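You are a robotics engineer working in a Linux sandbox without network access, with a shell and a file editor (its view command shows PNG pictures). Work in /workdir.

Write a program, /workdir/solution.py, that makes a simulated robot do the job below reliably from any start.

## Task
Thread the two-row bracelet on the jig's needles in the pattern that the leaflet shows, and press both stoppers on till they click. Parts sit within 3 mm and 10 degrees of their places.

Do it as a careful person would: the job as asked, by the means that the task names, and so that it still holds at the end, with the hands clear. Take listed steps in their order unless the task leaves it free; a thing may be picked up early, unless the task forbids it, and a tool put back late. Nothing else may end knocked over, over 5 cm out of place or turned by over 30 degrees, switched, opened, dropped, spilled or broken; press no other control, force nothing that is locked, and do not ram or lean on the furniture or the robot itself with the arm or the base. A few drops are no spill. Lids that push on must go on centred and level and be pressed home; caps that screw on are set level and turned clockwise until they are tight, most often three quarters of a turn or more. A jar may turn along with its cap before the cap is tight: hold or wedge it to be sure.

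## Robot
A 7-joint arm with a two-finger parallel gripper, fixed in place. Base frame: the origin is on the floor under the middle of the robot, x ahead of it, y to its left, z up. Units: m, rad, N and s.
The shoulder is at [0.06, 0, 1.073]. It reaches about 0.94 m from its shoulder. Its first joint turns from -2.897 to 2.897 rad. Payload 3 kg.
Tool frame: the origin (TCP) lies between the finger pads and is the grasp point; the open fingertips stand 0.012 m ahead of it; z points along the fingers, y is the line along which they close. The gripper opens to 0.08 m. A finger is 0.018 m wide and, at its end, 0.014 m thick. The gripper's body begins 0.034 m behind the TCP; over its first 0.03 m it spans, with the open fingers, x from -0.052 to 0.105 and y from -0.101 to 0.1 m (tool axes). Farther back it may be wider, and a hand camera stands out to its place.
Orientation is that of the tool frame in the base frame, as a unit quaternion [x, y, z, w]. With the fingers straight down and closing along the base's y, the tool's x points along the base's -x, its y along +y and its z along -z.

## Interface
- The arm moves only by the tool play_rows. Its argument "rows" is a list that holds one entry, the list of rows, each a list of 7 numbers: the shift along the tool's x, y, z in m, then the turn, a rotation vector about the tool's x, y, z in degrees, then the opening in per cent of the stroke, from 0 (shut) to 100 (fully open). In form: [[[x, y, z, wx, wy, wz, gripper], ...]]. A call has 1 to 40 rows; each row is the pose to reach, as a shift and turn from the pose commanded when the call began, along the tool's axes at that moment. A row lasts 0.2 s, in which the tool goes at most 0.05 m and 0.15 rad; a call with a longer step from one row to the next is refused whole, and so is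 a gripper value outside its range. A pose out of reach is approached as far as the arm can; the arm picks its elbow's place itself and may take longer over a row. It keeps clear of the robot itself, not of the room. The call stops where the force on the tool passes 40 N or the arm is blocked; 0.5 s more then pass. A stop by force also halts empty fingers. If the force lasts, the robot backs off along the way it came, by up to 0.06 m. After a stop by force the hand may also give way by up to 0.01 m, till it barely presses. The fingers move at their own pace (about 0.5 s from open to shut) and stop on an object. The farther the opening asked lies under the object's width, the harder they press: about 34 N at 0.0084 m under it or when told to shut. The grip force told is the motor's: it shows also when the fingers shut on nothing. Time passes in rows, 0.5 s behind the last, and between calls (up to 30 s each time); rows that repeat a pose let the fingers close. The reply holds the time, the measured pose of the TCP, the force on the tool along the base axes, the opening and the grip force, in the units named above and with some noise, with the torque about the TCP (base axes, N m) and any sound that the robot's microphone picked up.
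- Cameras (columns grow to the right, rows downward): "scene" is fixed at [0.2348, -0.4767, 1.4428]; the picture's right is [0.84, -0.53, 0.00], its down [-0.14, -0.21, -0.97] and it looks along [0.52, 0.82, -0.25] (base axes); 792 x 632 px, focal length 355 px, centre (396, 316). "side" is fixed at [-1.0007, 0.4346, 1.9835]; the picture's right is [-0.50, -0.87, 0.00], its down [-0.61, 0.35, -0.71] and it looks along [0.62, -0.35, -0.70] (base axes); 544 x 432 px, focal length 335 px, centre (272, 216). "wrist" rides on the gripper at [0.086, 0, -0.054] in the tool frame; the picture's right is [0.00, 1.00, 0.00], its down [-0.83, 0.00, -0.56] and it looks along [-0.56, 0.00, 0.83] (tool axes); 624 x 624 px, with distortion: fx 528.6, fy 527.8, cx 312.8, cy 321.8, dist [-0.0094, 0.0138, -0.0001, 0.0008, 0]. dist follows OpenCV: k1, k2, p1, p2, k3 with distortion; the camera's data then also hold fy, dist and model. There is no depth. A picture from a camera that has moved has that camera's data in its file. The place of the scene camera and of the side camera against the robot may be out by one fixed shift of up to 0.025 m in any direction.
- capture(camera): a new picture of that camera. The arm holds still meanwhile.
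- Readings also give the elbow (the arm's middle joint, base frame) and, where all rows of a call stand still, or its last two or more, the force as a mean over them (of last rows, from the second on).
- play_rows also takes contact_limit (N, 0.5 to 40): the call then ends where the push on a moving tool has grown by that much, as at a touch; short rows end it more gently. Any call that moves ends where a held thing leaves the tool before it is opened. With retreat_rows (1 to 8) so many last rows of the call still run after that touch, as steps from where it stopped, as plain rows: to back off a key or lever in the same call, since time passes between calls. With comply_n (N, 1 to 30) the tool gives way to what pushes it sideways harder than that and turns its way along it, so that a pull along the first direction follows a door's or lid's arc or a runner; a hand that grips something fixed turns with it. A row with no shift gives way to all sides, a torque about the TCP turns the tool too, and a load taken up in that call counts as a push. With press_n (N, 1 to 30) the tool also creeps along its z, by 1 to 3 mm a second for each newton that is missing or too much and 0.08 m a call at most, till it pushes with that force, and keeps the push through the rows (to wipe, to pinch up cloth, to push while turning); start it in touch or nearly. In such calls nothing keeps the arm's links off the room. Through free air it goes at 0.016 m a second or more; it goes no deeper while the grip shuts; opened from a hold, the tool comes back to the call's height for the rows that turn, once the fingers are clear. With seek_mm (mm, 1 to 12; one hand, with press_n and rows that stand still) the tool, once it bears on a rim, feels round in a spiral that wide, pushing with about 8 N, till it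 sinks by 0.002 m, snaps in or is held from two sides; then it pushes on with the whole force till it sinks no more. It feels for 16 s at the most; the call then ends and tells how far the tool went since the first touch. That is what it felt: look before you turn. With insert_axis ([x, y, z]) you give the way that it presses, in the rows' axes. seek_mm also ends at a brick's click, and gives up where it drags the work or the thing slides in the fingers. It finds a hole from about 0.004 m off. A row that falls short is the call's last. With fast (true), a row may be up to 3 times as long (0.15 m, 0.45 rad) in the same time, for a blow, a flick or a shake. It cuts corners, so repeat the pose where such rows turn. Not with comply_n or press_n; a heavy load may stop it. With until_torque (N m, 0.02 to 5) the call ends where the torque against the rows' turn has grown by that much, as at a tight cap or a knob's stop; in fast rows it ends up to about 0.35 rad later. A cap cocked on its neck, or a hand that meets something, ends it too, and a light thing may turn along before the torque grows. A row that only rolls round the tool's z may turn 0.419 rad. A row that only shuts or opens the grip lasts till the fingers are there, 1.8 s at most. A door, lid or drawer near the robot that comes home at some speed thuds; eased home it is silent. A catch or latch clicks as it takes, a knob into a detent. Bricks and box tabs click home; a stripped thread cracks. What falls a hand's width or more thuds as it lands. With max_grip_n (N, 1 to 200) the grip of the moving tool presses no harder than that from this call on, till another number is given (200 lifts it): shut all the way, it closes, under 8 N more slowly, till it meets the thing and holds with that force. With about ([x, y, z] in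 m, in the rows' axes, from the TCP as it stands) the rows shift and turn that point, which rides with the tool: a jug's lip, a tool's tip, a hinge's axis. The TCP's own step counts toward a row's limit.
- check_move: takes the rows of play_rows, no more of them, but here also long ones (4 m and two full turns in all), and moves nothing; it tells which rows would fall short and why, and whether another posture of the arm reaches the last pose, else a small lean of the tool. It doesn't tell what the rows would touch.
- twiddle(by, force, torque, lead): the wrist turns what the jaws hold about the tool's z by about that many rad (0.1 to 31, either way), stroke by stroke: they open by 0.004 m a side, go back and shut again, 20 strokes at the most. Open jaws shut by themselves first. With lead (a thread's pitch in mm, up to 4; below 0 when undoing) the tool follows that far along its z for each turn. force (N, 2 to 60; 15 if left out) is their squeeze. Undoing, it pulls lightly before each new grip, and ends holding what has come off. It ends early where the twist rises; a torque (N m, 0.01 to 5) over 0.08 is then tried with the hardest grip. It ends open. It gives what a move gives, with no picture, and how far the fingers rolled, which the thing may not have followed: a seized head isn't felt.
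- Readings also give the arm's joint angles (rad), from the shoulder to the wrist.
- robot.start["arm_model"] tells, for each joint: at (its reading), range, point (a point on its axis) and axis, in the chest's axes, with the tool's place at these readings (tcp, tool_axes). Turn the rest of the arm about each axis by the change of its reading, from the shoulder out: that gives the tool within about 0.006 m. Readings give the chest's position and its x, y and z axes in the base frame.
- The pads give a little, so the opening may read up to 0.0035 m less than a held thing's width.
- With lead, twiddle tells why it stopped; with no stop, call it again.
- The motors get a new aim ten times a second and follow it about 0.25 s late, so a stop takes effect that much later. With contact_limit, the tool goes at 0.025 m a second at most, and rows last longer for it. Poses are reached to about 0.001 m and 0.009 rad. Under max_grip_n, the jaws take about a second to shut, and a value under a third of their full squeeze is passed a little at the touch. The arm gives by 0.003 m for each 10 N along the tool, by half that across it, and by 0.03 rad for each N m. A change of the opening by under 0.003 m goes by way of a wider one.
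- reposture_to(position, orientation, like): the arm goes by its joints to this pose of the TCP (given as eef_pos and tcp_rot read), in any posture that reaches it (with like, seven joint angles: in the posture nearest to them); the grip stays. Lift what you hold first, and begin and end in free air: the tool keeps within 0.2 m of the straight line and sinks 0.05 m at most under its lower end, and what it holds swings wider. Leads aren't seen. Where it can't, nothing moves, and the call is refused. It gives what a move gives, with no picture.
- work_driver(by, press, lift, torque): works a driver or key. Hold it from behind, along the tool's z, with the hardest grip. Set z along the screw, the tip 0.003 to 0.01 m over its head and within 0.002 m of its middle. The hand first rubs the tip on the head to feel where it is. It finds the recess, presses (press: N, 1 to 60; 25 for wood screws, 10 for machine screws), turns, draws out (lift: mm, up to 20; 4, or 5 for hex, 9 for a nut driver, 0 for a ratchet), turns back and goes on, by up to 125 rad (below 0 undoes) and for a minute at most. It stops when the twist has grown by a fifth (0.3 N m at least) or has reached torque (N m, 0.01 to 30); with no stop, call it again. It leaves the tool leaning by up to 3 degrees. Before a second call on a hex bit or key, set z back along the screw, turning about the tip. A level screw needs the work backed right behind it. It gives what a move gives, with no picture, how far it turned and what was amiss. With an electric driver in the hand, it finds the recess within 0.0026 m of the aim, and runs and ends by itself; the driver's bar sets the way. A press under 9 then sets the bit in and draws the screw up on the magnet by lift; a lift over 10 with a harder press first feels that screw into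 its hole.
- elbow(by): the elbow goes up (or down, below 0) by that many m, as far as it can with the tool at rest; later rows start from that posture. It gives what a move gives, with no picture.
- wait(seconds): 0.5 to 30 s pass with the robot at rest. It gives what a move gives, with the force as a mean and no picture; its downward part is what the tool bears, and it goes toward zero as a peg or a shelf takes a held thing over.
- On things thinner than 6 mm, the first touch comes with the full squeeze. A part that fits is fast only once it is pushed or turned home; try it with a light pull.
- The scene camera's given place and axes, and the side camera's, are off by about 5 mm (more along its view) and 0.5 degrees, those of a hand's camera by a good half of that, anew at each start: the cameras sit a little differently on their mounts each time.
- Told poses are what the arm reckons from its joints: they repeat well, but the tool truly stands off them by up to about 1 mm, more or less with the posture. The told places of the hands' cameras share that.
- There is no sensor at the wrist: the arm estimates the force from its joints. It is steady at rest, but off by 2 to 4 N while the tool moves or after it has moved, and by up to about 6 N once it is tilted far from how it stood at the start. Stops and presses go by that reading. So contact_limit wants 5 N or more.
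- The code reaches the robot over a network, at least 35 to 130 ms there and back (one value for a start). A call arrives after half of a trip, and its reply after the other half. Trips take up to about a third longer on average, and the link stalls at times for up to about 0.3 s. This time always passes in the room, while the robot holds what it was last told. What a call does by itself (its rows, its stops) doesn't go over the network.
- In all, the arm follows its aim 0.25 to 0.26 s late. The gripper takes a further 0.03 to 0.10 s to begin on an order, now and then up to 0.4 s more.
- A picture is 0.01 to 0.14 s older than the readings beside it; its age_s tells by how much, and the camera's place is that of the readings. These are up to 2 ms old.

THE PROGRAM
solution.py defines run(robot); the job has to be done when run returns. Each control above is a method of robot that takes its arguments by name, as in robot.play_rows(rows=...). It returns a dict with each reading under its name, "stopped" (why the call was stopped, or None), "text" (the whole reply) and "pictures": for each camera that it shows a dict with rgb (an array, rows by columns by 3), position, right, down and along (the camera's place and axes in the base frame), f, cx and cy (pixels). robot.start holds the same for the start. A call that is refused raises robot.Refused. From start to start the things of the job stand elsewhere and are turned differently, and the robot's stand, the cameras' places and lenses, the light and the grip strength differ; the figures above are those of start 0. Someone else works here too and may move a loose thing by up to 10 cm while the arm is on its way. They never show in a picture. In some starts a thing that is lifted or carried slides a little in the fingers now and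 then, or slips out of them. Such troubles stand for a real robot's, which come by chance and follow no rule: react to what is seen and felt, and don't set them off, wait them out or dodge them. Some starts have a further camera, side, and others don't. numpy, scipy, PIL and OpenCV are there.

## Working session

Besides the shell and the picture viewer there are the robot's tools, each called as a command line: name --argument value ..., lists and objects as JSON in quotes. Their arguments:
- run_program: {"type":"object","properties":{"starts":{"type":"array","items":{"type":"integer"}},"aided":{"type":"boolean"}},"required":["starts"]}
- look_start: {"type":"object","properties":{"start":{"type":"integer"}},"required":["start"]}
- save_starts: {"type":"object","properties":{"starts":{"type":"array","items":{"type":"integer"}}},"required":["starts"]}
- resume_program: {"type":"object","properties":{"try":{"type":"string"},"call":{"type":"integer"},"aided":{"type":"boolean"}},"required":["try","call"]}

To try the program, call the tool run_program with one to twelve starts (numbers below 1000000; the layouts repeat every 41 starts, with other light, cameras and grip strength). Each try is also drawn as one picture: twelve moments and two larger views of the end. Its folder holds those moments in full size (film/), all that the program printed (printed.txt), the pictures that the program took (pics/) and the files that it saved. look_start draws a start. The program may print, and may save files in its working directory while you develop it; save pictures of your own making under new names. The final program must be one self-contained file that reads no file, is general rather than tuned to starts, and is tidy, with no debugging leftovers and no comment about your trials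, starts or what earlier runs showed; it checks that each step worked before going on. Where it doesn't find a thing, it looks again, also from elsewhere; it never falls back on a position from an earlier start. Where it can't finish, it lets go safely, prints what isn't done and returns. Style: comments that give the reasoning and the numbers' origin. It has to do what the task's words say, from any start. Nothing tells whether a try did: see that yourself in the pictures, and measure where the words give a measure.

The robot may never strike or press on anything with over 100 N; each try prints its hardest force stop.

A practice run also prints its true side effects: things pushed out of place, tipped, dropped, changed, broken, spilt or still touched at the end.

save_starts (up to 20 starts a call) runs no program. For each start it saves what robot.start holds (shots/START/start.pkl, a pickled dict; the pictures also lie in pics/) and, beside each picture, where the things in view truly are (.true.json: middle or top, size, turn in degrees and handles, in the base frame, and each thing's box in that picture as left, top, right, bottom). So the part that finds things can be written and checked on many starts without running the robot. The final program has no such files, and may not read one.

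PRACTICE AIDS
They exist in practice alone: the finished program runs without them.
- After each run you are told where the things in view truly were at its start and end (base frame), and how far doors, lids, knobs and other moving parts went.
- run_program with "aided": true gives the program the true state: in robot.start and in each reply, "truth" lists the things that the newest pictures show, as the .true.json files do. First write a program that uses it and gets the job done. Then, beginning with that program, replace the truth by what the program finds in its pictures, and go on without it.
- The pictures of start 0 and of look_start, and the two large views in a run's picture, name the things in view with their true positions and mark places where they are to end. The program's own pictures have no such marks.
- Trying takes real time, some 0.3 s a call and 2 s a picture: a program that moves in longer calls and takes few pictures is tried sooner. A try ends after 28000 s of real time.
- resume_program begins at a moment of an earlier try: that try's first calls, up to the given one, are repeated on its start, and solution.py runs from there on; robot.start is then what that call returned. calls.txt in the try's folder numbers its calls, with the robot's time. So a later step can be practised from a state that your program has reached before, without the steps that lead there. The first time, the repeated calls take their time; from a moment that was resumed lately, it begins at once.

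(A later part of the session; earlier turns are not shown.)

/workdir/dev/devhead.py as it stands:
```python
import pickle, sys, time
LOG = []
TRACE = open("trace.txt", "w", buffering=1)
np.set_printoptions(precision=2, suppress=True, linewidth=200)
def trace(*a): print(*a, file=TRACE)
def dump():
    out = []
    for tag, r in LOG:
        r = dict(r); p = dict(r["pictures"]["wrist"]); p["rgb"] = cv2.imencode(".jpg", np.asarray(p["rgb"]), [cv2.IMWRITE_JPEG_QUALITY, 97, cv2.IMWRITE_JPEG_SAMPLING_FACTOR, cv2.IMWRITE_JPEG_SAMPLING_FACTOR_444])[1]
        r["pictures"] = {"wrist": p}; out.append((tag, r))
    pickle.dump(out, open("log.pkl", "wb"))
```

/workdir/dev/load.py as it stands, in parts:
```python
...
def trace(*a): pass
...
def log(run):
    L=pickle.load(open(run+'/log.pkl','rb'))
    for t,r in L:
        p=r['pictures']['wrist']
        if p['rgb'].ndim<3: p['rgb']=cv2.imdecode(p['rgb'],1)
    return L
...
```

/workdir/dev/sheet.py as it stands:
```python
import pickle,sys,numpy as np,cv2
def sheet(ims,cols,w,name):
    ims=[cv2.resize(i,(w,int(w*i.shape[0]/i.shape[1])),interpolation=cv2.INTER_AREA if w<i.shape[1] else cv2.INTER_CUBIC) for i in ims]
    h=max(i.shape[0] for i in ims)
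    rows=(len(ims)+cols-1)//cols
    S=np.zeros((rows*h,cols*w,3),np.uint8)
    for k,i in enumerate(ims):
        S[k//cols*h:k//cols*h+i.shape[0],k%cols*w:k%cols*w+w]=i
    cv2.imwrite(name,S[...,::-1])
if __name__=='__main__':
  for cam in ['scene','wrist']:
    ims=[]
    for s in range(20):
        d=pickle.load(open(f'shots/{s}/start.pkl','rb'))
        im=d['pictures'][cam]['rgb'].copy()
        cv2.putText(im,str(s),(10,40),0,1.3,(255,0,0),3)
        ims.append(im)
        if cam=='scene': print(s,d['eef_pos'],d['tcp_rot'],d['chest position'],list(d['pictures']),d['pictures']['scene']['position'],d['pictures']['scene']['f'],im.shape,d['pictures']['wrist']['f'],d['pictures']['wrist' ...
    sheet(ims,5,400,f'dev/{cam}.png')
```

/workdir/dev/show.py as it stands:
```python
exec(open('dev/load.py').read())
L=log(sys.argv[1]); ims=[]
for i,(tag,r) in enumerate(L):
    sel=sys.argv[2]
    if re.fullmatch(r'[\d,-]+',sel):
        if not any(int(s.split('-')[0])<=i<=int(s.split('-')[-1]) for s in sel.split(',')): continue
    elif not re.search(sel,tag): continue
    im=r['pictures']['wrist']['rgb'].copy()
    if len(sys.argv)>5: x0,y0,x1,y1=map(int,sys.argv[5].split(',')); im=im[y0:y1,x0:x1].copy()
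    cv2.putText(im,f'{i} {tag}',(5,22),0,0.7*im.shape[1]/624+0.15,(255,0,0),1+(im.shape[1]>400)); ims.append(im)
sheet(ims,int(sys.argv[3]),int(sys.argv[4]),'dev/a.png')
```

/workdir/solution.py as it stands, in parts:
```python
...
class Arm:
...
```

View /workdir/dev/a.png

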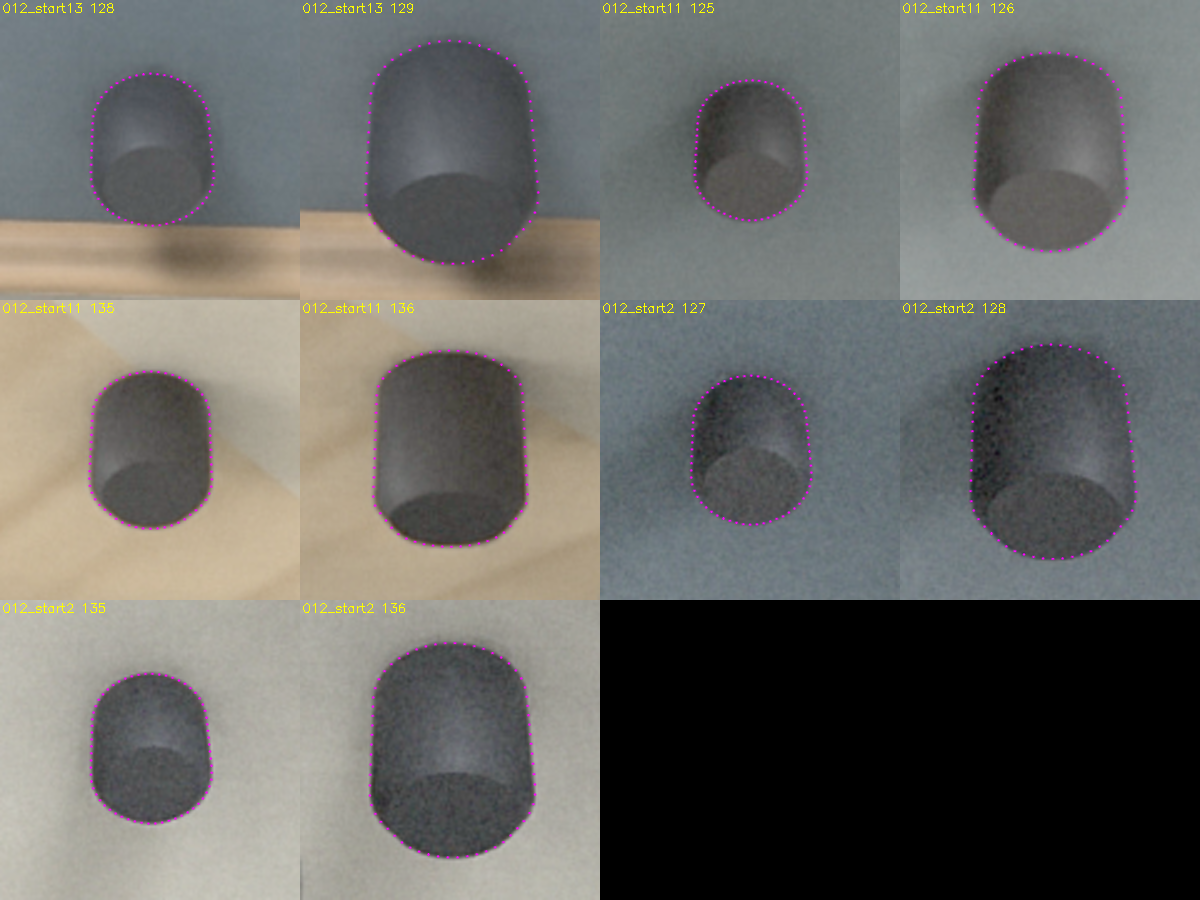

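```bash
cd /workdir && cat > dev/t2.py <<'E'
import glob,re,numpy as np
for d in sorted(glob.glob('runs/012_*')):
    rows={}
    T=open(d+'/trace.txt').read().split('\n')
    for k,l in enumerate(T):
        if l.startswith('FETCH'): kind=l.split()[1]; z=float(l.split(']')[0].split()[-1])
        if l.startswith('plan'): pitch=re.search(r'pitch=(\S+)',l)[1]
        if l.startswith('shut'):
            m=np.array(l.split('moved [')[1].split(']')[0].split(),float); op=T[k-2].split(']')[3].split()[0]
            rows.setdefault('bar' if kind in('end','spacer') else 'stopper' if kind=='stopper' else 'bead',[]).append(f"{m[0]:.1f}/{m[1]:.1f}({float(op)*1e3:.1f},p{pitch},z{z:.0f})")
    print(d)
    for k,v in rows.items(): print('  ',k,' '.join(v))
E
python dev/t2.py
```

```text
runs/012_start11
   bar 0.2/-0.6(13.6,p0,z5) 0.9/-0.6(11.0,p-8,z4) 0.0/-0.5(38.2,p0,z8) 0.7/-0.6(37.7,p0,z8) 0.6/-0.4(11.5,p0,z4) -0.4/-0.7(13.6,p0,z5)
   bead 0.9/-0.7(15.6,p0,z7) -0.0/-0.7(15.6,p0,z7) 0.2/-0.7(15.9,p0,z7) 0.4/-0.6(16.1,p0,z7) 0.8/-0.7(15.9,p0,z7) 0.5/-0.7(16.6,p0,z11) 1.4/-0.7(16.6,p-16,z7) 0.4/-0.8(16.1,p8,z11) 1.8/-0.6(15.6,p-16,z7) 1.4/-0.6(16.3,p0,z7) 0.3/-0.7(16.6,p0,z7) 1.1/-0.7(16.3,p0,z11)
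   stopper 3.3/-0.8(13.1,p0,z11) 2.5/-1.3(12.6,p-16,z7)
runs/012_start13
   bar 0.1/-0.6(13.9,p0,z9) 0.5/-0.7(11.5,p0,z4) 0.5/-0.4(11.5,p0,z4) -0.3/-0.6(11.5,p0,z4) -1.1/-0.6(11.8,p0,z4) 0.9/-0.6(38.4,p0,z5)
   bead 1.2/-0.7(17.0,p0,z11) -0.4/-0.6(15.8,p0,z7) 0.5/-0.6(16.8,p0,z7) 0.4/-0.5(16.6,p0,z7) 0.2/-0.7(16.8,p0,z7) -0.2/-0.6(16.8,p0,z7) -0.5/-0.5(17.0,p0,z7) 1.5/-0.5(16.8,p0,z7) 0.4/-0.6(16.8,p40,z7) 0.8/-0.5(16.8,p-16,z7) -0.0/-0.5(15.8,p16,z11) 2.0/-0.5(16.3,p-16,z7)
   stopper 4.9/1.3(12.7,p0,z11)
runs/012_start15
   bar 0.0/0.3(13.4,p0,z5) 0.6/0.3(11.5,p0,z8) 0.7/0.2(38.1,p0,z8) -0.6/0.3(10.9,p0,z4) 0.5/0.3(37.8,p-16,z4)
   bead 0.6/0.2(16.2,p0,z7) 0.6/0.4(16.2,p0,z11) 0.3/0.2(16.2,p0,z7) 0.5/0.2(15.7,p0,z7) 0.9/0.1(15.7,p0,z7) -0.0/0.3(16.2,p8,z7) 0.0/0.5(16.2,p-8,z7) 0.6/0.4(16.5,p0,z7) -0.2/0.2(16.2,p0,z7) 0.6/0.5(15.7,p-8,z7) -0.2/0.2(15.7,p0,z7) -0.6/0.2(16.0,p8,z11)
runs/012_start2
   bar 0.8/0.6(13.7,p0,z9) 0.5/0.6(11.5,p0,z4) 0.2/0.6(11.1,p0,z4) 0.5/0.6(11.5,p0,z4) -0.6/0.6(37.7,p24,z8) 0.9/0.6(13.7,p0,z5)
   bead 0.6/0.7(16.6,p0,z7) -0.0/0.6(16.6,p0,z7) 0.6/0.9(15.9,p0,z7) 0.8/0.6(16.6,p0,z11) 1.4/0.6(16.6,p0,z7) 0.5/0.6(16.6,p0,z7) 0.5/0.6(16.3,p0,z11) 0.6/0.6(16.6,p0,z7) 1.0/0.6(16.6,p0,z7) -0.6/0.7(16.6,p0,z11) -0.6/0.6(16.6,p16,z7) 1.5/0.6(16.3,p-16,z7)
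   stopper 2.4/0.9(13.3,p0,z11) 1.4/0.8(13.3,p0,z7)
runs/012_start7
   bar -0.2/0.2(13.6,p0,z9) -0.7/0.2(11.2,p0,z4) -0.0/0.2(11.2,p0,z4) 0.0/0.2(38.0,p0,z4) 1.6/0.1(11.6,p-8,z4)
   bead 0.4/0.3(16.0,p0,z7) 0.0/0.2(16.0,p0,z11) -0.7/0.1(16.0,p0,z7) -0.3/0.4(16.8,p0,z7) 1.4/0.3(16.8,p0,z7) 0.4/0.1(16.4,p0,z7) -0.0/0.3(16.0,p0,z7) 0.3/0.4(16.8,p0,z7) -0.2/0.1(15.6,p-16,z7) 0.1/0.1(16.8,p0,z7) 0.1/0.3(16.8,p-24,z7) 0.7/0.2(16.4,p-16,z7)
runs/012_start9
   bar 0.1/0.1(13.3,p0,z9) 0.6/0.1(11.3,p0,z4) -0.0/-0.1(11.5,p0,z4) -0.3/-0.0(37.7,p0,z4) 0.2/-0.2(11.3,p-16,z4) -0.1/0.0(13.6,p0,z5)
   bead -0.2/-0.0(15.6,p0,z7) 1.0/0.1(16.6,p0,z11) 0.6/0.0(16.6,p0,z7) 0.6/0.3(16.1,p0,z11) 1.6/0.0(15.6,p0,z7) 0.0/0.1(16.8,p0,z7) 0.2/-0.2(15.6,p0,z11) 0.5/-0.0(15.6,p0,z7) 0.1/0.0(16.1,p40,z7) -0.5/0.0(16.6,p0,z7) 0.0/0.0(16.6,p0,z7) 1.3/-0.0(16.1,p-8,z7)
   stopper 1.2/-0.1(12.9,p0,z11)
```

```bash
cd /workdir && grep -n "FETCH orange \[-154.93" -A42 runs/012_start15/trace.txt | cut -c1-260; echo; grep -n "FETCH spacer \[-147.1 " -A22 runs/012_start13/trace.txt | cut -c1-360; cat runs/012_start15/printed.txt; cat dev/exp2.py
```

```text
334:FETCH orange [-154.93  -30.76    7.43] yaw=0 pitch=0 skew=0 w=17 aside=0.0 lift=0 slack=6.0 gap=957.7 body=36 reach=18 cost=0.3
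335-  play 18 [ 348.5 -100.5  825.1] [ 0.   0.3 -0.5] [-0.3, -1.2, 1.7] 0.0291 320.4  None
336-  look 81 orange_look70
337-new cream [-117.78  -61.72    7.43] 0.84 0.93
338-seen True [-155.66  -31.8     7.43] 0.91 0.9
339-plan yaw=0 pitch=0 skew=0 w=17 aside=0.0 lift=0 slack=6.0 gap=14.0 body=40 reach=17 cost=0.4
340-  play 2 [ 347.8 -101.5  775.1] [ 0.7 -0.6  0.6] [-1.0, -1.0, 0.8] 0.0291 322.8  None
341-  look 82 orange_look20
342-seen True [-155.59  -32.9     7.43] 0.86 0.94
343-plan yaw=0 pitch=0 skew=0 w=17 aside=0.0 lift=0 slack=6.0 gap=13.0 body=40 reach=18 cost=0.3
344-  play 1 [ 347.9 -102.6  773.1] [0.7 1.1 0.1] [0.2, -0.8, 1.1] 0.0291 324.2  None
345-  play 4 [ 347.9 -102.6  755.1] [ 0.5  0.6 -0.3] [-0.5, -1.4, 0.0] 0.0291 325.6  None
346-  play 1 [ 347.9 -102.6  755.1] [ 0.3  0.6 -0.3] [-0.1, -1.3, 0.0] 0.0165 326.8  None
347-  look 83 orange_shut
348-shut [-0.78  0.42  6.98] moved [ 0.57  0.42 -0.  ] 0.86 0.9
349-  play 11 [504.  -81.1 934.7] [ 22.1 157.2 139.9] [-2.1, -1.2, -1.3] 0.0165 327.9  None
350-  play 3 [504.  -81.1 934.7] [ 22.1 157.1 139.9] [-2.0, -1.1, -1.5] 0.0165 329.1  None
351-  look 84 orange_above
352-above [-0.24  0.03 -0.  ] -0.0 0.86 0.85 | [-2.   -0.13  1.14] -0.3 0.88 0.93 |
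353-  play 6 [504.  -81.1 929.7] [ 14.8 102.5  88.4] [-1.9, -2.0, -0.1] 0.0165 331.2  stopped in row 4: the force on the tool passed its limit at 40 N (the readings are from after the stop); the commanded pose is now the measured one
354-  play 30 [504.  -81.1 901.7] [ 14.5 102.4  60.3] [-2.3, -2.2, 0.1] 0.0165 332.3  stopped in row 2: the force on the tool changed by as much as was asked; the commanded pose now lies on the row's line, as far along as the tool got
355-  look 85 orange_in
356-  play 1 [401.7 -95.2 841. ] [0. 0. 0.] [-1.1, -1.6, 0.5] 0.0263 333.3  None
357-  play 3 [401.7 -95.2 956.3] [0.7 0.3 0.9] [-1.0, -2.7, 0.5] 0.0305 334.6  None
358-  play 15 [452.  -70.1 958.1] [ 0.1 -0.1  0.8] [-0.7, -1.1, 0.8] 0.0795 338.6  None
359-  look 86 orange_front
360-placed orange -0.5 0.21 1.12
361-  play 7 [488.7 -78.8 967.2] [ 0.2  0.5 -0.4] [-1.2, -2.9, 0.7] 0.0795 340.6  None
362-  look 87 orange_front
363-placed orange -0.2 0.28 1.51
364-  play 11 [478.7 -55.8 965.2] [-0.3  0.4  0.2] [-1.1, -1.4, 0.3] 0.0795 343.5  None
365-  look 88 orange_front
366-placed orange 1.5 0.03 1.17
367-NOT PLACED
368-  play 11 [ 558.2 -380.6 1045. ] [-0.7  0.2  0. ] [-1.3, -1.3, -0.3] 0.0795 346.4  None
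369-  look 89 sur-0.31
370-  play 7 [ 558.9 -190.6 1045. ] [-0.3 -0.5 -0.3] [-2.4, 0.0, -0.8] 0.0795 348.5  None
371-  look 90 sur-0.12
372-  play 7 [ 559.7   -0.6 1045. ] [-1.4 -0.2 -1. ] [-2.3, -0.7, 0.7] 0.0795 350.7  None
373-  look 91 sur0.07
374-  play 7 [ 560.4  189.4 1045. ] [-1.3 -0.9 -1.1] [-1.3, -1.7, -0.5] 0.0795 353.5  None
375-  look 92 sur0.26
376-  play 8 [ 476.5  379.8 1040.3] [ 0.6 -0.6 -0.3] [-0.5, -2.0, 0.7] 0.0795 355.7  None

214:FETCH spacer [-147.1   -18.62    4.  ] yaw=61 pitch=0 skew=0 w=12 aside=0.0 lift=0 slack=6.0 gap=55.0 body=29 reach=69 cost=0.3
215-  play 27 [264.  340.3 824.4] [ 0.1  0.5 -0.5] [-1.1, 0.1, -0.1] 0.0245 214.7  None
216-  look 54 spacer_look70
217-seen True [-146.44  -19.06    4.  ] 0.91 0.89
218-plan yaw=60 pitch=0 skew=0 w=12 aside=0.0 lift=0 slack=6.0 gap=54.2 body=44 reach=69 cost=0.3
219-  play 2 [264.8 340.5 774.4] [0.1 0.7 0.5] [0.0, 1.8, 1.0] 0.0245 216.4  None
220-  look 55 spacer_look20
221-seen True [-146.11  -19.23    4.  ] 0.92 0.92
222-plan yaw=60 pitch=0 skew=0 w=12 aside=0.0 lift=0 slack=6.0 gap=53.8 body=44 reach=69 cost=0.3
223-  play 1 [265.1 340.6 772.4] [ 0.5  0.  -0. ] [-1.0, 0.7, 0.2] 0.0245 217.9  None
224-  play 4 [265.1 340.6 754.4] [ 0.2 -0.7 -0.2] [0.3, 0.9, -0.8] 0.0245 219.4  None
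225-  play 1 [265.1 340.6 754.4] [ 0.2 -0.6 -0.5] [-0.2, -1.4, 0.6] 0.0115 220.3  stopped in row 1: the force on the tool passed its limit at 40 N (the readings are from after the stop); the commanded pose is now the measured one
226-  look 56 spacer_shut
227-shut [-0.64 -0.41 10.96] moved [ 0.45 -0.41  0.  ] 0.84 0.93
228-  play 16 [355.9 456.1 934.5] [ 0.5  0.3 -0.1] [-1.4, 0.1, -0.2] 0.0115 224.4  None
229-  look 57 spacer_above
230-above [-0.6  -0.17  0.  ] -0.0 0.89 0.85 | [-1.69 -0.11  0.74] -1.3 0.88 0.87 |
231-  play 1 [355.9 456.1 929.5] [-0.3  0.1  0.1] [-0.9, 0.0, 0.1] 0.0115 225.5  None
232-  play 8 [355.9 456.1 901.5] [ 0.1 -0.5  0.2] [0.1, -0.2, -0.1] 0.0115 227.8  None
233-  look 58 spacer_in
234-  play 1 [355.9 456.1 901.5] [ 0.1 -0.5  0. ] [-0.6, 0.4, -0.2] 0.0216 228.9 thud None
235-  play 2 [355.9 456.1 955.6] [ 0.3 -0.   0.5] [-0.6, -0.4, -0.9] 0.0295 230.0  None
236-  play 15 [310.  411.9 948.1] [-0.7 -0.1  0.3] [0.8, 0.1, -0.4] 0.0797 234.0  None
Not done: no teal could be picked up

def run(robot):
    arm = Arm(robot)
    jig = pose([0.4058, 0.5054, 0.74], turn("z", 45))
    r = robot.check_move(rows=[[[0,0,0.3,0,0,0,100],[-0.6,0,0.3,0,0,0,100],[0.2,0,0.4,0,0,170,100]]]); print(r)
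    def pick(x, y, zf, yaw, w, tag):
        arm.jaw = w + 0.012
        arm.move(pose([*arm.aim[:2,3], 0.97], arm.aim[:3,:3]), pose([x, y, 0.97], hand(yaw)), pose([x, y, zf + 0.06], hand(yaw))); arm.look(tag + "pre")
        arm.move(pose([x, y, zf + 0.025], hand(yaw))); arm.look(tag + "low")
        arm.move(pose([x, y, zf + 0.014], hand(yaw)))
        arm.jaw = 0; arm.play([arm.aim] * 2); arm.look(tag + "shut")
        arm.move(pose([x, y, 0.97], hand(yaw)))
    pick(0.592, 0.241, 0.744, 60, 0.014, "S")
    T = lambda z, y=0.01: pose(apply(jig, [0, y, z - 0.74]), hand(135))
    arm.move(T(0.97), T(0.94)); arm.look("Sabove")
    arm.move(T(0.926))
    for z in np.arange(0.924, 0.908, -0.001):
        arm.play([T(z)]); print(round(z,4), arm.reply["eef_pos"][2], arm.reply["ft_force"], arm.reply["opening"], arm.reply.get("heard"), arm.reply["stopped"])
        if arm.reply["ft_force"][2] > 30: break
    arm.look("Sin")
    arm.jaw = 0.03; arm.play([arm.aim] * 2); arm.look("Srel")
    pick(0.549, 0.149, 0.740, 49, 0.012, "G")
    arm.move(pose([0.549, 0.149, 0.7545], hand(49))); arm.jaw = 0.03; arm.play([arm.aim] * 2)
    pick(0.300, 0.473, 0.740, 45, 0.018, "O"); arm.look("Oup")
    arm.move(pose([0.3, 0.473, 0.7545], hand(45))); arm.jaw = 0.03; arm.play([arm.aim] * 2)
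    arm.move(pose([0.3, 0.473, 0.97], hand(45)))
    arm.move(pose(apply(jig, [-0.03, 0, 0.21]), hand(45))); arm.look("front")
    pickle.dump(LOG, open("log.pkl", "wb"))
```

```bash
cd /workdir && python dev/show.py runs/012_start15 82-87 3 400
```

```text
(no output)
```

View /workdir/dev/a.png

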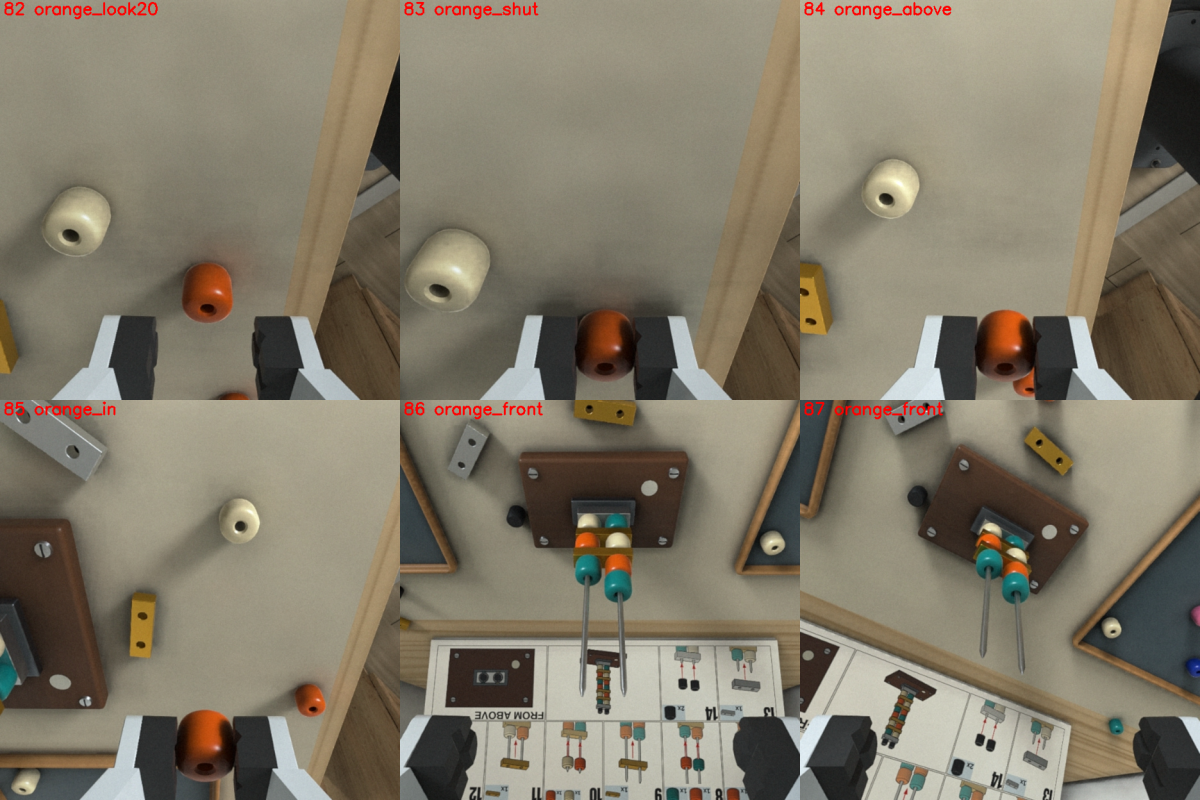

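```bash
cd /workdir && python - <<'E'
exec(open('dev/load.py').read())
L=log('runs/012_start15')
for i in (83,84,85):
    r=L[i][1]; print(i,[ (k,r[k]) for k in r if k not in('pictures','fix','aim','held')]); print()
print(L[0][1]['jig'])
E
grep -n "32[6-9]\.\|33[0-3]\." runs/012_start15/calls.txt | cut -c1-400; head -5 runs/012_start15/calls.txt
```

```text
83 [('stopped', None), ('text', 'taken'), ('clock', 326.8), ('eef_pos', [0.3473, -0.1029, 0.7554]), ('tcp_rot', [-0.706, 0.708, -0.001, 0.001]), ('ft_force', [-0.1, -1.3, 0.0]), ('mean force', [-0.19, -1.27, 0.06]), ('wrist_torque', [0.12, 0.02, -0.09]), ('opening', 0.0165), ('grasp_force', 44.1), ('joint angles', [2.028, -0.377, -2.697, 2.777, -1.449, 0.159, -0.819]), ('elbow', [0.174, -0.151, 1.34]), ("joints allow a turn about the tool's z of", [2.967, -2.793]), ('chest position', [-0.0, -0.0002, 1.073]), ('chest axes', [[1.0, 0.0, 0.0], [0.0, 1.0, 0.0], [0.0, 0.0, 1.0]]), ('taken', '')]

84 [('stopped', None), ('text', 'taken'), ('clock', 329.1), ('eef_pos', [0.3472, -0.1026, 0.7943]), ('tcp_rot', [0.707, -0.707, 0.001, 0.0]), ('ft_force', [-2.0, -1.1, -1.5]), ('mean force', [-2.1, -1.18, -1.37]), ('wrist_torque', [0.12, -0.14, 0.0]), ('opening', 0.0165), ('grasp_force', 43.5), ('joint angles', [1.735, -0.194, -2.344, 2.909, -0.983, 0.168, -1.213]), ('elbow', [0.1371, -0.106, 1.372]), ("joints allow a turn about the tool's z of", [3.665, 0.0]), ('chest position', [-0.0, -0.0002, 1.073]), ('chest axes', [[1.0, 0.0, 0.0], [0.0, 1.0, 0.0], [0.0, 0.0, 1.0]]), ('taken', '')]

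85 [('stopped', None), ('text', 'taken'), ('clock', 332.3), ('eef_pos', [0.4017, -0.0952, 0.841]), ('tcp_rot', [0.707, -0.707, 0.002, 0.001]), ('ft_force', [-2.3, -2.2, 0.1]), ('wrist_torque', [0.17, 0.02, -0.04]), ('opening', 0.0165), ('grasp_force', 43.5), ('joint angles', [1.019, -0.087, -1.367, 2.862, -0.302, 0.307, -1.627]), ('elbow', [0.123, -0.0518, 1.389]), ("joints allow a turn about the tool's z of", [3.84, -2.618]), ('chest position', [-0.0, -0.0002, 1.073]), ('chest axes', [[1.0, 0.0, 0.0], [0.0, 1.0, 0.0], [0.0, 0.0, 1.0]]), ('stops so far', '1, the hardest at 40 N'), ('stopped in row 2', "the force on the tool changed by as much as was asked; the commanded pose now lies on the row's line, as far along as the tool got"), ('taken', '')]

[[ 1.    0.    0.    0.5 ]
 [-0.    1.    0.   -0.07]
 [ 0.    0.    1.    0.74]
 [ 0.    0.    0.    1.  ]]
225:225 326.8 s play_rows
226:226 326.8 s capture
227:227 327.9 s play_rows
228:228 329.1 s play_rows
229:229 329.1 s capture
230:230 331.2 s play_rows
231:231 332.3 s play_rows
232:232 332.3 s capture
233:233 333.3 s play_rows
1 2.0 s play_rows
2 2.0 s capture
3 4.7 s play_rows
4 4.8 s capture
5 6.2 s play_rows
```

```bash
cd /workdir && python - <<'E'
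import pickle,glob,numpy as np
np.set_printoptions(precision=2,suppress=True,linewidth=180)
S=pickle.load(open('shots/15/start.pkl','rb'))
print(S['arm_model'])
for d in sorted(glob.glob('runs/012_*')):
    L=pickle.load(open(d+'/log.pkl','rb'))
    J=np.array([r['joint angles'] for t,r in L]); print(d,J.min(0),J.max(0))
    if d.endswith('15'):
        for i,(t,r) in enumerate(L):
            if i<19 or 'shut' in t or 'above' in t or 'front' in t: print(i,t[:14],np.array(r['eef_pos']),np.array(r['joint angles']),np.array(r['elbow']))
E
```

```text
{'at': [0.44279, -0.51679, 0.04154, 2.54469, 0.02339, 1.11108, 0.46862], 'range': [[-2.86234, 2.86234], [-1.72788, 1.72788], [-2.86234, 2.86234], [0.10472, 3.03687], [-2.86234, 2.86234], [-0.57596, 3.12414], [-3.64774, 2.07694]], 'point': [[0.06, 0.0, 0.0], [0.06, 0.0, 0.0], [-0.0811, -0.0669, 0.2747], [-0.0178, -0.0331, 0.3155], [0.3212, 0.1407, 0.2199], [0.3212, 0.1407, 0.2199], [0.3999, 0.1806, 0.1131]], 'axis': [[0.0, 0.0, 1.0], [-0.4285, 0.9036, 0.0], [-0.4465, -0.2117, 0.8694], [-0.4607, 0.8873, -0.0205], [0.8004, 0.4054, -0.4416], [-0.4516, 0.8922, 0.0004], [0.0019, 0.0015, -1.0]], 'slides': [False, False, False, False, False, False, False], 'tcp': [0.4001, 0.1808, 0.0131], 'tool_axes': [[-1.0, 0.0, -0.0019], [-0.0001, 1.0, 0.0015], [0.0019, 0.0015, -1.0]]}
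runs/012_start11 [-1.12 -0.95 -2.15  0.88 -1.42 -0.23 -2.77] [2.42 1.3  1.29 2.79 0.94 1.68 1.13]
runs/012_start13 [ 0.63 -0.5  -0.7   0.81 -0.51  0.05 -2.95] [1.95 1.33 0.3  2.8  0.77 1.63 1.23]
runs/012_start15 [-0.95 -0.48 -2.75  1.4  -1.45 -0.53 -3.15] [2.12 0.99 0.94 2.99 1.44 1.64 0.94]
0 search15 [0.43 0.12 1.17] [ 0.42 -0.44 -0.11  2.23 -0.03  1.48  0.08] [ 0.01 -0.03  1.39]
1 confirm [ 0.51 -0.07  1.06] [ 0.22 -0.06 -0.35  2.13 -0.07  1.41 -0.1 ] [ 0.12 -0.01  1.39]
2 cal(0, 20, 0,  [ 0.5  -0.07  1.1 ] [ 0.22 -0.1  -0.34  2.06 -0.07  1.53 -0.09] [ 0.11 -0.02  1.4 ]
3 cal(0,) [ 0.51 -0.07  0.96] [ 0.2  -0.12 -0.35  2.53 -0.06  0.72 -0.11] [ 0.11 -0.02  1.4 ]
4 cal(-60,) [ 0.5  -0.07  0.96] [ 0.12 -0.12 -0.27  2.53 -0.05  0.72  0.94] [ 0.1  -0.02  1.4 ]
5 cal(55,) [ 0.5  -0.07  0.96] [ 0.23 -0.12 -0.38  2.53 -0.07  0.72 -1.07] [ 0.1  -0.02  1.4 ]
6 cal(170,) [ 0.5  -0.07  0.96] [ 0.45 -0.14 -0.6   2.54 -0.12  0.72 -3.03] [ 0.1  -0.03  1.4 ]
7 cal(125,) [ 0.5  -0.07  0.96] [ 0.37 -0.13 -0.53  2.53 -0.1   0.73 -2.25] [ 0.1  -0.03  1.4 ]
8 cal(90, -20, 0 [ 0.51 -0.15  0.96] [ 0.26  0.01 -0.68  2.36  0.4   0.95 -2.25] [ 0.14 -0.03  1.39]
9 cal(90, 25, -0 [0.5  0.   0.97] [ 0.37 -0.11 -0.23  2.49 -0.59  0.91 -1.03] [ 0.11 -0.    1.4 ]
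10 cal(90,) [ 0.51 -0.07  0.96] [ 0.31 -0.13 -0.46  2.53 -0.08  0.72 -1.66] [ 0.1  -0.03  1.4 ]
11 leaf [ 0.56 -0.07  1.16] [ 0.15 -0.34 -0.27  2.26 -0.08  0.95 -0.07] [ 0.03 -0.03  1.4 ]
12 sur-0.38 [ 0.47 -0.45  1.05] [-0.23  0.39 -0.63  1.67  0.02  1.35 -0.85] [ 0.23 -0.09  1.34]
13 sur-0.19 [ 0.51 -0.26  1.04] [ 0.04  0.2  -0.53  1.87 -0.09  1.46 -0.46] [ 0.19 -0.04  1.37]
14 sur0.00 [ 0.51 -0.07  1.04] [ 0.22  0.02 -0.35  2.07 -0.05  1.47 -0.11] [ 0.15 -0.01  1.39]
15 sur0.19 [0.51 0.12 1.05] [ 0.38  0.04 -0.16  2.04  0.09  1.47  0.19] [0.15 0.02 1.38]
16 sur0.38 [0.47 0.31 1.05] [0.56 0.07 0.03 2.02 0.15 1.29 0.53] [0.15 0.06 1.38]
17 end_look70 [ 0.36 -0.18  0.82] [ 1.31 -0.14 -1.97  2.85 -0.48  0.26 -1.97] [ 0.11 -0.09  1.38]
18 end_look20 [ 0.36 -0.18  0.77] [ 1.75 -0.35 -2.52  2.73 -1.07  0.24 -1.51] [ 0.14 -0.16  1.35]
19 end_shut [ 0.36 -0.18  0.76] [ 1.67 -0.48 -2.49  2.68 -1.31  0.29 -1.35] [ 0.13 -0.2   1.32]
20 end_above [ 0.5  -0.07  0.93] [ 0.81 -0.12 -0.98  2.55 -0.17  0.67 -1.6 ] [ 0.11 -0.04  1.39]
22 end_front [ 0.41 -0.07  0.93] [ 0.13 -0.41 -0.46  2.99 -0.36  0.28  0.02] [ 0.01 -0.04  1.39]
25 teal_shut [0.34 0.26 0.76] [ 0.93  0.37 -0.09  2.71  0.41  0.07 -1.14] [0.18 0.15 1.34]
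26 teal_above [ 0.5  -0.06  0.93] [ 0.9  -0.14 -1.06  2.56 -0.2   0.66 -1.56] [ 0.11 -0.05  1.39]
28 teal_front [ 0.42 -0.07  0.93] [ 0.2  -0.42 -0.53  2.96 -0.41  0.33  0.07] [ 0.01 -0.05  1.39]
31 cream_shut [0.53 0.29 0.76] [ 0.89  0.61 -0.29  2.15  0.41  0.43 -1.3 ] [0.23 0.18 1.29]
32 cream_above [ 0.51 -0.08  0.93] [ 0.69 -0.09 -0.87  2.54 -0.12  0.67 -1.66] [ 0.12 -0.04  1.39]
34 cream_front [ 0.42 -0.07  0.93] [ 0.12 -0.41 -0.42  2.97 -0.3   0.3  -0.01] [ 0.01 -0.04  1.39]
37 spacer_shut [ 0.48 -0.25  0.76] [-0.09  0.53 -0.35  2.35  0.57  0.34 -0.7 ] [ 0.28 -0.05  1.31]
38 spacer_above [ 0.5  -0.07  0.93] [ 0.46 -0.09 -0.61  2.56 -0.09  0.66 -1.64] [ 0.12 -0.03  1.39]
40 spacer_front [ 0.43 -0.07  0.94] [ 0.02 -0.38 -0.27  2.95 -0.12  0.31 -0.13] [ 0.02 -0.02  1.4 ]
45 cream_shut [0.37 0.29 0.76] [ 0.74  0.4   0.01  2.61 -0.02  0.12  0.34] [0.21 0.13 1.33]
46 cream_above [ 0.5  -0.06  0.94] [ 0.53 -0.1  -0.67  2.55 -0.1   0.67 -1.63] [ 0.12 -0.03  1.39]
48 cream_front [ 0.43 -0.07  0.94] [ 0.08 -0.38 -0.34  2.93 -0.19  0.33 -0.08] [ 0.02 -0.03  1.4 ]
51 orange_shut [0.36 0.35 0.75] [ 0.91  0.46 -0.04  2.48  0.06  0.21 -0.75] [0.19 0.17 1.32]
52 orange_above [ 0.51 -0.08  0.93] [ 0.5  -0.07 -0.68  2.54 -0.07  0.66 -1.7 ] [ 0.12 -0.03  1.39]
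54 orange_front [ 0.43 -0.07  0.94] [ 0.07 -0.39 -0.34  2.93 -0.18  0.33 -0.09] [ 0.01 -0.03  1.39]
57 spacer_shut [ 0.55 -0.36  0.76] [-0.21  0.74 -0.4   1.94  0.54  0.56 -1.04] [ 0.32 -0.09  1.25]
58 spacer_above [ 0.5  -0.07  0.93] [ 0.29 -0.08 -0.46  2.56 -0.05  0.65 -0.11] [ 0.12 -0.02  1.39]
60 spacer_front [ 0.44 -0.07  0.95] [ 0.19 -0.4  -0.48  2.9  -0.32  0.36  0.02] [ 0.01 -0.05  1.39]
63 orange_shut [0.36 0.19 0.76] [ 0.61  0.33 -0.01  2.8   0.18  0.02 -0.1 ] [0.21 0.1  1.35]
64 orange_above [ 0.5  -0.06  0.93] [ 0.78 -0.12 -0.93  2.56 -0.15  0.66 -1.6 ] [ 0.11 -0.04  1.39]
66 orange_front [ 0.44 -0.07  0.95] [ 0.21 -0.4  -0.49  2.88 -0.34  0.38  0.04] [ 0.01 -0.05  1.39]
71 teal_shut [0.59 0.09 0.76] [ 1.    0.87 -0.82  2.05  0.94  0.84 -0.44] [0.26 0.2  1.24]
72 teal_above [ 0.5  -0.08  0.93] [ 1.84  0.2  -1.96  2.57  0.07  0.62 -1.75] [0.12 0.05 1.39]
74 teal_front [ 0.44 -0.07  0.95] [ 2.07  0.59 -2.12  2.81  1.01  0.62 -0.9 ] [0.05 0.16 1.36]
77 teal_shut [0.49 0.01 0.76] [ 1.4   0.99 -1.05  2.45  1.44  0.69  0.49] [0.18 0.27 1.21]
78 teal_above [ 0.5  -0.06  0.94] [ 1.93  0.12 -2.09  2.53  0.38  0.73 -2.02] [0.13 0.02 1.39]
80 teal_front [ 0.45 -0.07  0.96] [ 2.02  0.61 -2.09  2.79  1.02  0.66 -0.91] [0.06 0.17 1.35]
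83 orange_shut [ 0.35 -0.1   0.76] [ 2.03 -0.38 -2.7   2.78 -1.45  0.16 -0.82] [ 0.17 -0.15  1.34]
84 orange_above [ 0.35 -0.1   0.79] [ 1.74 -0.19 -2.34  2.91 -0.98  0.17 -1.21] [ 0.14 -0.11  1.37]
86 orange_front [ 0.45 -0.07  0.96] [ 0.3  -0.4  -0.57  2.85 -0.38  0.4   0.07] [ 0.02 -0.06  1.39]
87 orange_front [ 0.49 -0.08  0.97] [ 0.55 -0.24 -0.74  2.57 -0.23  0.77 -0.53] [ 0.08 -0.06  1.39]
88 orange_front [ 0.48 -0.06  0.96] [ 0.34 -0.27 -0.48  2.66 -0.27  0.66  0.6 ] [ 0.06 -0.04  1.4 ]
96 orange_shut [ 0.4  -0.09  0.75] [ 0.43  0.41 -0.44  2.69  1.16  0.18 -2.  ] [0.25 0.05 1.33]
97 orange_above [ 0.5  -0.08  0.93] [ 1.04 -0.19 -1.24  2.54 -0.29  0.68 -1.54] [ 0.11 -0.07  1.39]
99 orange_front [ 0.45 -0.07  0.96] [ 0.34 -0.41 -0.63  2.85 -0.44  0.41  0.12] [ 0.01 -0.07  1.39]
102 spacer_shut [ 0.65 -0.31  0.76] [ 0.03  0.97 -0.59  1.63  0.73  0.77 -1.48] [ 0.36 -0.04  1.2 ]
103 spacer_above [ 0.5  -0.07  0.93] [ 0.67 -0.1  -0.83  2.55 -0.12  0.67 -1.64] [ 0.12 -0.03  1.39]
105 spacer_front [ 0.46 -0.07  0.96] [ 0.21 -0.37 -0.45  2.83 -0.25  0.4  -0.02] [ 0.02 -0.04  1.39]
108 orange_shut [ 0.34 -0.02  0.76] [-0.07  0.24  0.03  2.95  0.1   0.09 -3.1 ] [ 0.21 -0.01  1.36]
109 orange_above [ 0.5  -0.06  0.94] [-0.2  -0.06  0.03  2.53  0.22  0.71 -1.92] [ 0.12 -0.01  1.39]
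111 orange_front [ 0.46 -0.07  0.97] [-0.44 -0.35  0.31  2.81  0.34  0.42 -0.41] [0.04 0.04 1.4 ]
114 cream_shut [ 0.39 -0.13  0.76] [-0.37  0.33 -0.01  2.81 -0.    0.01 -1.59] [ 0.23 -0.07  1.35]
115 cream_above [ 0.5  -0.08  0.93] [-0.21 -0.07  0.04  2.55  0.01  0.66 -1.75] [ 0.12 -0.01  1.39]
117 cream_front [ 0.46 -0.07  0.97] [-0.38 -0.35  0.24  2.81  0.27  0.42 -0.38] [0.04 0.03 1.4 ]
120 spacer_shut [ 0.43 -0.07  0.76] [-0.82  0.61  0.76  2.75  0.82 -0.53 -0.87] [ 0.26 -0.13  1.3 ]
121 spacer_above [ 0.5  -0.07  0.94] [-0.48 -0.15  0.36  2.73  0.31  0.28 -0.41] [0.1  0.01 1.4 ]
123 spacer_front [ 0.47 -0.07  0.97] [-0.49 -0.34  0.36  2.78  0.37  0.45 -0.44] [0.04 0.04 1.4 ]
126 cream_shut [0.54 0.08 0.76] [-0.14  0.5   0.26  2.34 -0.71  0.41 -0.82] [ 0.28 -0.01  1.31]
127 cream_above [ 0.5  -0.06  0.93] [-0.41 -0.08  0.32  2.57 -0.18  0.65 -1.52] [0.12 0.   1.39]
129 cream_front [ 0.48 -0.07  0.98] [-0.52 -0.35  0.39  2.77  0.37  0.46 -0.44] [0.05 0.04 1.4 ]
runs/012_start2 [-2.03 -1.14 -0.03  0.78 -1.67  0.08 -2.65] [1.2  1.45 2.53 2.78 1.07 1.61 1.3 ]
runs/012_start7 [-1.15 -0.99 -2.21  0.84 -0.93 -0.45 -3.06] [2.14 1.29 0.58 2.75 1.72 1.98 1.03]
runs/012_start9 [-2.86 -1.72 -0.43  0.99 -1.33 -0.04 -2.71] [0.35 1.28 2.3  2.99 1.66 1.53 1.45]
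```

```bash
cd /workdir && cp solution.py dev/sol012.py && cat src/a_base.py dev/devhead.py src/[b-g]_*.py > dev/base.py && cat dev/base.py - > solution.py <<'E'

def run(robot):
    arm = Arm(robot); arm.jaw = 0
    def show(r): print({k: v for k, v in r.items() if k in ("text", "stopped", "eef_pos", "joint angles", "elbow") or k not in robot.start})
    up = [[0, 0, -0.04 * k, 0, 0, 0, 0] for k in range(1, 6)]
    r = robot.check_move(rows=[up]); print(r)
    r = robot.play_rows(rows=[up]); show(r)
    r = robot.elbow(by=0.1); show(r)
    up = [[0, 0, -0.04 * k, 0, 0, 0, 0] for k in range(1, 5)]
    r = robot.check_move(rows=[up]); print(r)
    r = robot.check_move(rows=[[[0, -0.03, 0, 0, 0, 0, 0], [0, -0.03, -0.16, 0, 0, 0, 0]]]); print(r)
    r = robot.play_rows(rows=[up]); show(r)
    try:
        r = robot.reposture_to(position=[0.35, -0.1, 0.98], orientation=r["tcp_rot"], like=[-0.3, -0.3, 0, 2.8, 0, 0.5, -1.7]); show(r)
    except robot.Refused as e: print("refused", e)
E
python -m py_compile solution.py
```

```text
(no output)
```

resume_program --try "012_start15" --call 225

```text
start 15: the program ran to its end; ended at 332 s after 7 calls; force stops 0; side effects: string orange is still touched; picture: runs/013_start15/film.png
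truly, at the start (base frame, m): end bar middle [0.362, -0.179, 0.745], turned 101.0 degrees; teal barrel bead middle [0.491, 0.011, 0.747], turned -176.0 degrees; cream barrel bead middle [0.529, 0.291, 0.751], turned 170.0 degrees; spacer bar middle [0.478, -0.248, 0.748], turned -14.0 degrees; cream barrel bead middle [0.538, 0.074, 0.751], turned 104.0 degrees; orange barrel bead middle [0.348, -0.101, 0.747], turned 84.0 degrees; spacer bar middle [0.549, -0.355, 0.748], turned 94.0 degrees; orange barrel bead middle [0.362, 0.188, 0.747], turned -125.0 degrees; teal barrel bead middle [0.342, 0.259, 0.747], turned 147.0 degrees; teal barrel bead middle [0.661, 0.187, 0.747], turned 119.0 degrees; orange barrel bead middle [0.361, 0.349, 0.747], turned -73.0 degrees; spacer bar middle [0.435, -0.07, 0.744], turned -98.0 degrees; orange barrel bead middle [0.334, -0.014, 0.747], turned -82.0 degrees; cream barrel bead middle [0.404, -0.038, 0.747], turned -35.0 degrees; spacer bar middle [0.653, -0.313, 0.744], turned -127.0 degrees; cream barrel bead middle [0.364, 0.288, 0.747], turned 38.0 degrees
truly, at the end (base frame, m): end bar middle [0.503, -0.07, 0.765], turned 90.0 degrees; teal barrel bead middle [0.503, -0.062, 0.838], turned -11.0 degrees; cream barrel bead middle [0.503, -0.081, 0.777], turned 139.0 degrees; spacer bar middle [0.504, -0.07, 0.789], turned 90.0 degrees; cream barrel bead middle [0.538, 0.074, 0.751], turned 104.0 degrees; orange barrel bead middle [0.347, -0.1, 0.947], turned 84.0 degrees; spacer bar middle [0.503, -0.071, 0.812], turned 90.0 degrees; orange barrel bead middle [0.503, -0.061, 0.823], turned -66.0 degrees; teal barrel bead middle [0.503, -0.061, 0.777], turned 148.0 degrees; orange barrel bead middle [0.503,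 -0.082, 0.8], turned -68.0 degrees; spacer bar middle [0.435, -0.07, 0.744], turned -98.0 degrees; orange barrel bead middle [0.334, -0.014, 0.747], turned -82.0 degrees; cream barrel bead middle [0.386, -0.131, 0.747], turned -35.0 degrees; spacer bar middle [0.653, -0.313, 0.744], turned -127.0 degrees; cream barrel bead middle [0.503, -0.061, 0.8], turned 97.0 degrees; teal barrel bead middle [0.504, -0.08, 0.823], turned -147.0 degrees
osture of the arm reaches the last pose)", 'pictures': {}}
{'stopped': None, 'text': "clock: 327.9\neef_pos: [0.3469, -0.1026, 0.795]\ntcp_rot: [-0.706, 0.708, -0.001, 0.001]\nft_force: [-2.1, -1.0, -1.0]\nwrist_torque: [0.14, -0.15, 0.01]\nopening: 0.0165\ngrasp_force: 43.4\njoint angles: [1.796, -0.175, -2.393, 2.92, -0.92, 0.147, -1.257]\nelbow: [0.1399, -0.0991, 1.374]\nout of reach, approached as far as the arm can: row 2 (row 2: the arm would meet the robot's body; short by 0.04 m and 0.0 rad)\njoints allow a turn about the tool's z of: [3.665, 0.0]\nchest position: [-0.0, -0.0002, 1.073]\nchest axes: [[1.0, 0.0, 0.0], [0.0, 1.0, 0.0], [0.0, 0.0, 1.0]]", 'eef_pos': [0.3469, -0.1026, 0.795], 'joint angles': [1.796, -0.175, -2.393, 2.92, -0.92, 0.147, -1.257], 'elbow': [0.1399, -0.0991, 1.374], 'out of reach, approached as far as the arm can': "row 2 (row 2: the arm would meet the robot's body; short by 0.04 m and 0.0 rad)"}
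{'stopped': None, 'text': 'clock: 329.4\neef_pos: [0.3471, -0.1028, 0.7955]\ntcp_rot: [-0.706, 0.708, -0.002, 0.001]\nft_force: [-1.4, 0.0, 0.1]\nwrist_torque: [0.02, -0.16, 0.04]\nopening: 0.0165\ngrasp_force: 44.3\njoint angles: [2.286, -0.106, -2.777, 2.969, -0.51, 0.08, -1.553]\nelbow: [0.1549, -0.0641, 1.3791]\nout of reach, approached as far as the arm can: row 1\nchest position: [-0.0, -0.0001, 1.073]\nchest axes: [[1.0, 0.0, 0.0], [0.0, 1.0, -0.0001], [0.0, 0.0001, 1.0]]', 'eef_pos': [0.3471, -0.1028, 0.7955], 'joint angles': [2.286, -0.106, -2.777, 2.969, -0.51, 0.08, -1.553], 'elbow': [0.1549, -0.0641, 1.3791], 'out of reach, approached as far as the arm can': 'row 1'}
{'stopped': None, 'text': 'every row is in reach', 'every row is in reach': '', 'pictures': {}}
{'stopped': None, 'text': 'every row is in reach', 'every row is in reach': '', 'pictures': {}}
{'stopped': None, 'text': "clock: 331.4\neef_pos: [0.3464, -0.1019, 0.955]\ntcp_rot: [-0.706, 0.708, -0.001, -0.002]\nft_force: [-2.0, -1.1, -0.8]\nwrist_torque: [0.12, -0.25, -0.06]\nopening: 0.0165\ngrasp_force: 44.1\njoint angles: [2.196, 0.737, -2.423, 2.941, 0.599, 0.895, -2.342]\nelbow: [0.0069, 0.1668, 1.349]\njoints allow a turn about the tool's z of: [4.887, -1.571]\nchest position: [-0.0, -0.0002, 1.073]\nchest axes: [[1.0, 0.0001, 0.0], [-0.0001, 1.0, 0.0], [0.0, 0.0, 1.0]]", 'eef_pos': [0.3464, -0.1019, 0.955], 'joint angles': [2.196, 0.737, -2.423, 2.941, 0.599, 0.895, -2.342], 'elbow': [0.0069, 0.1668, 1.349]}
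refused it found no way there; nothing moved
```

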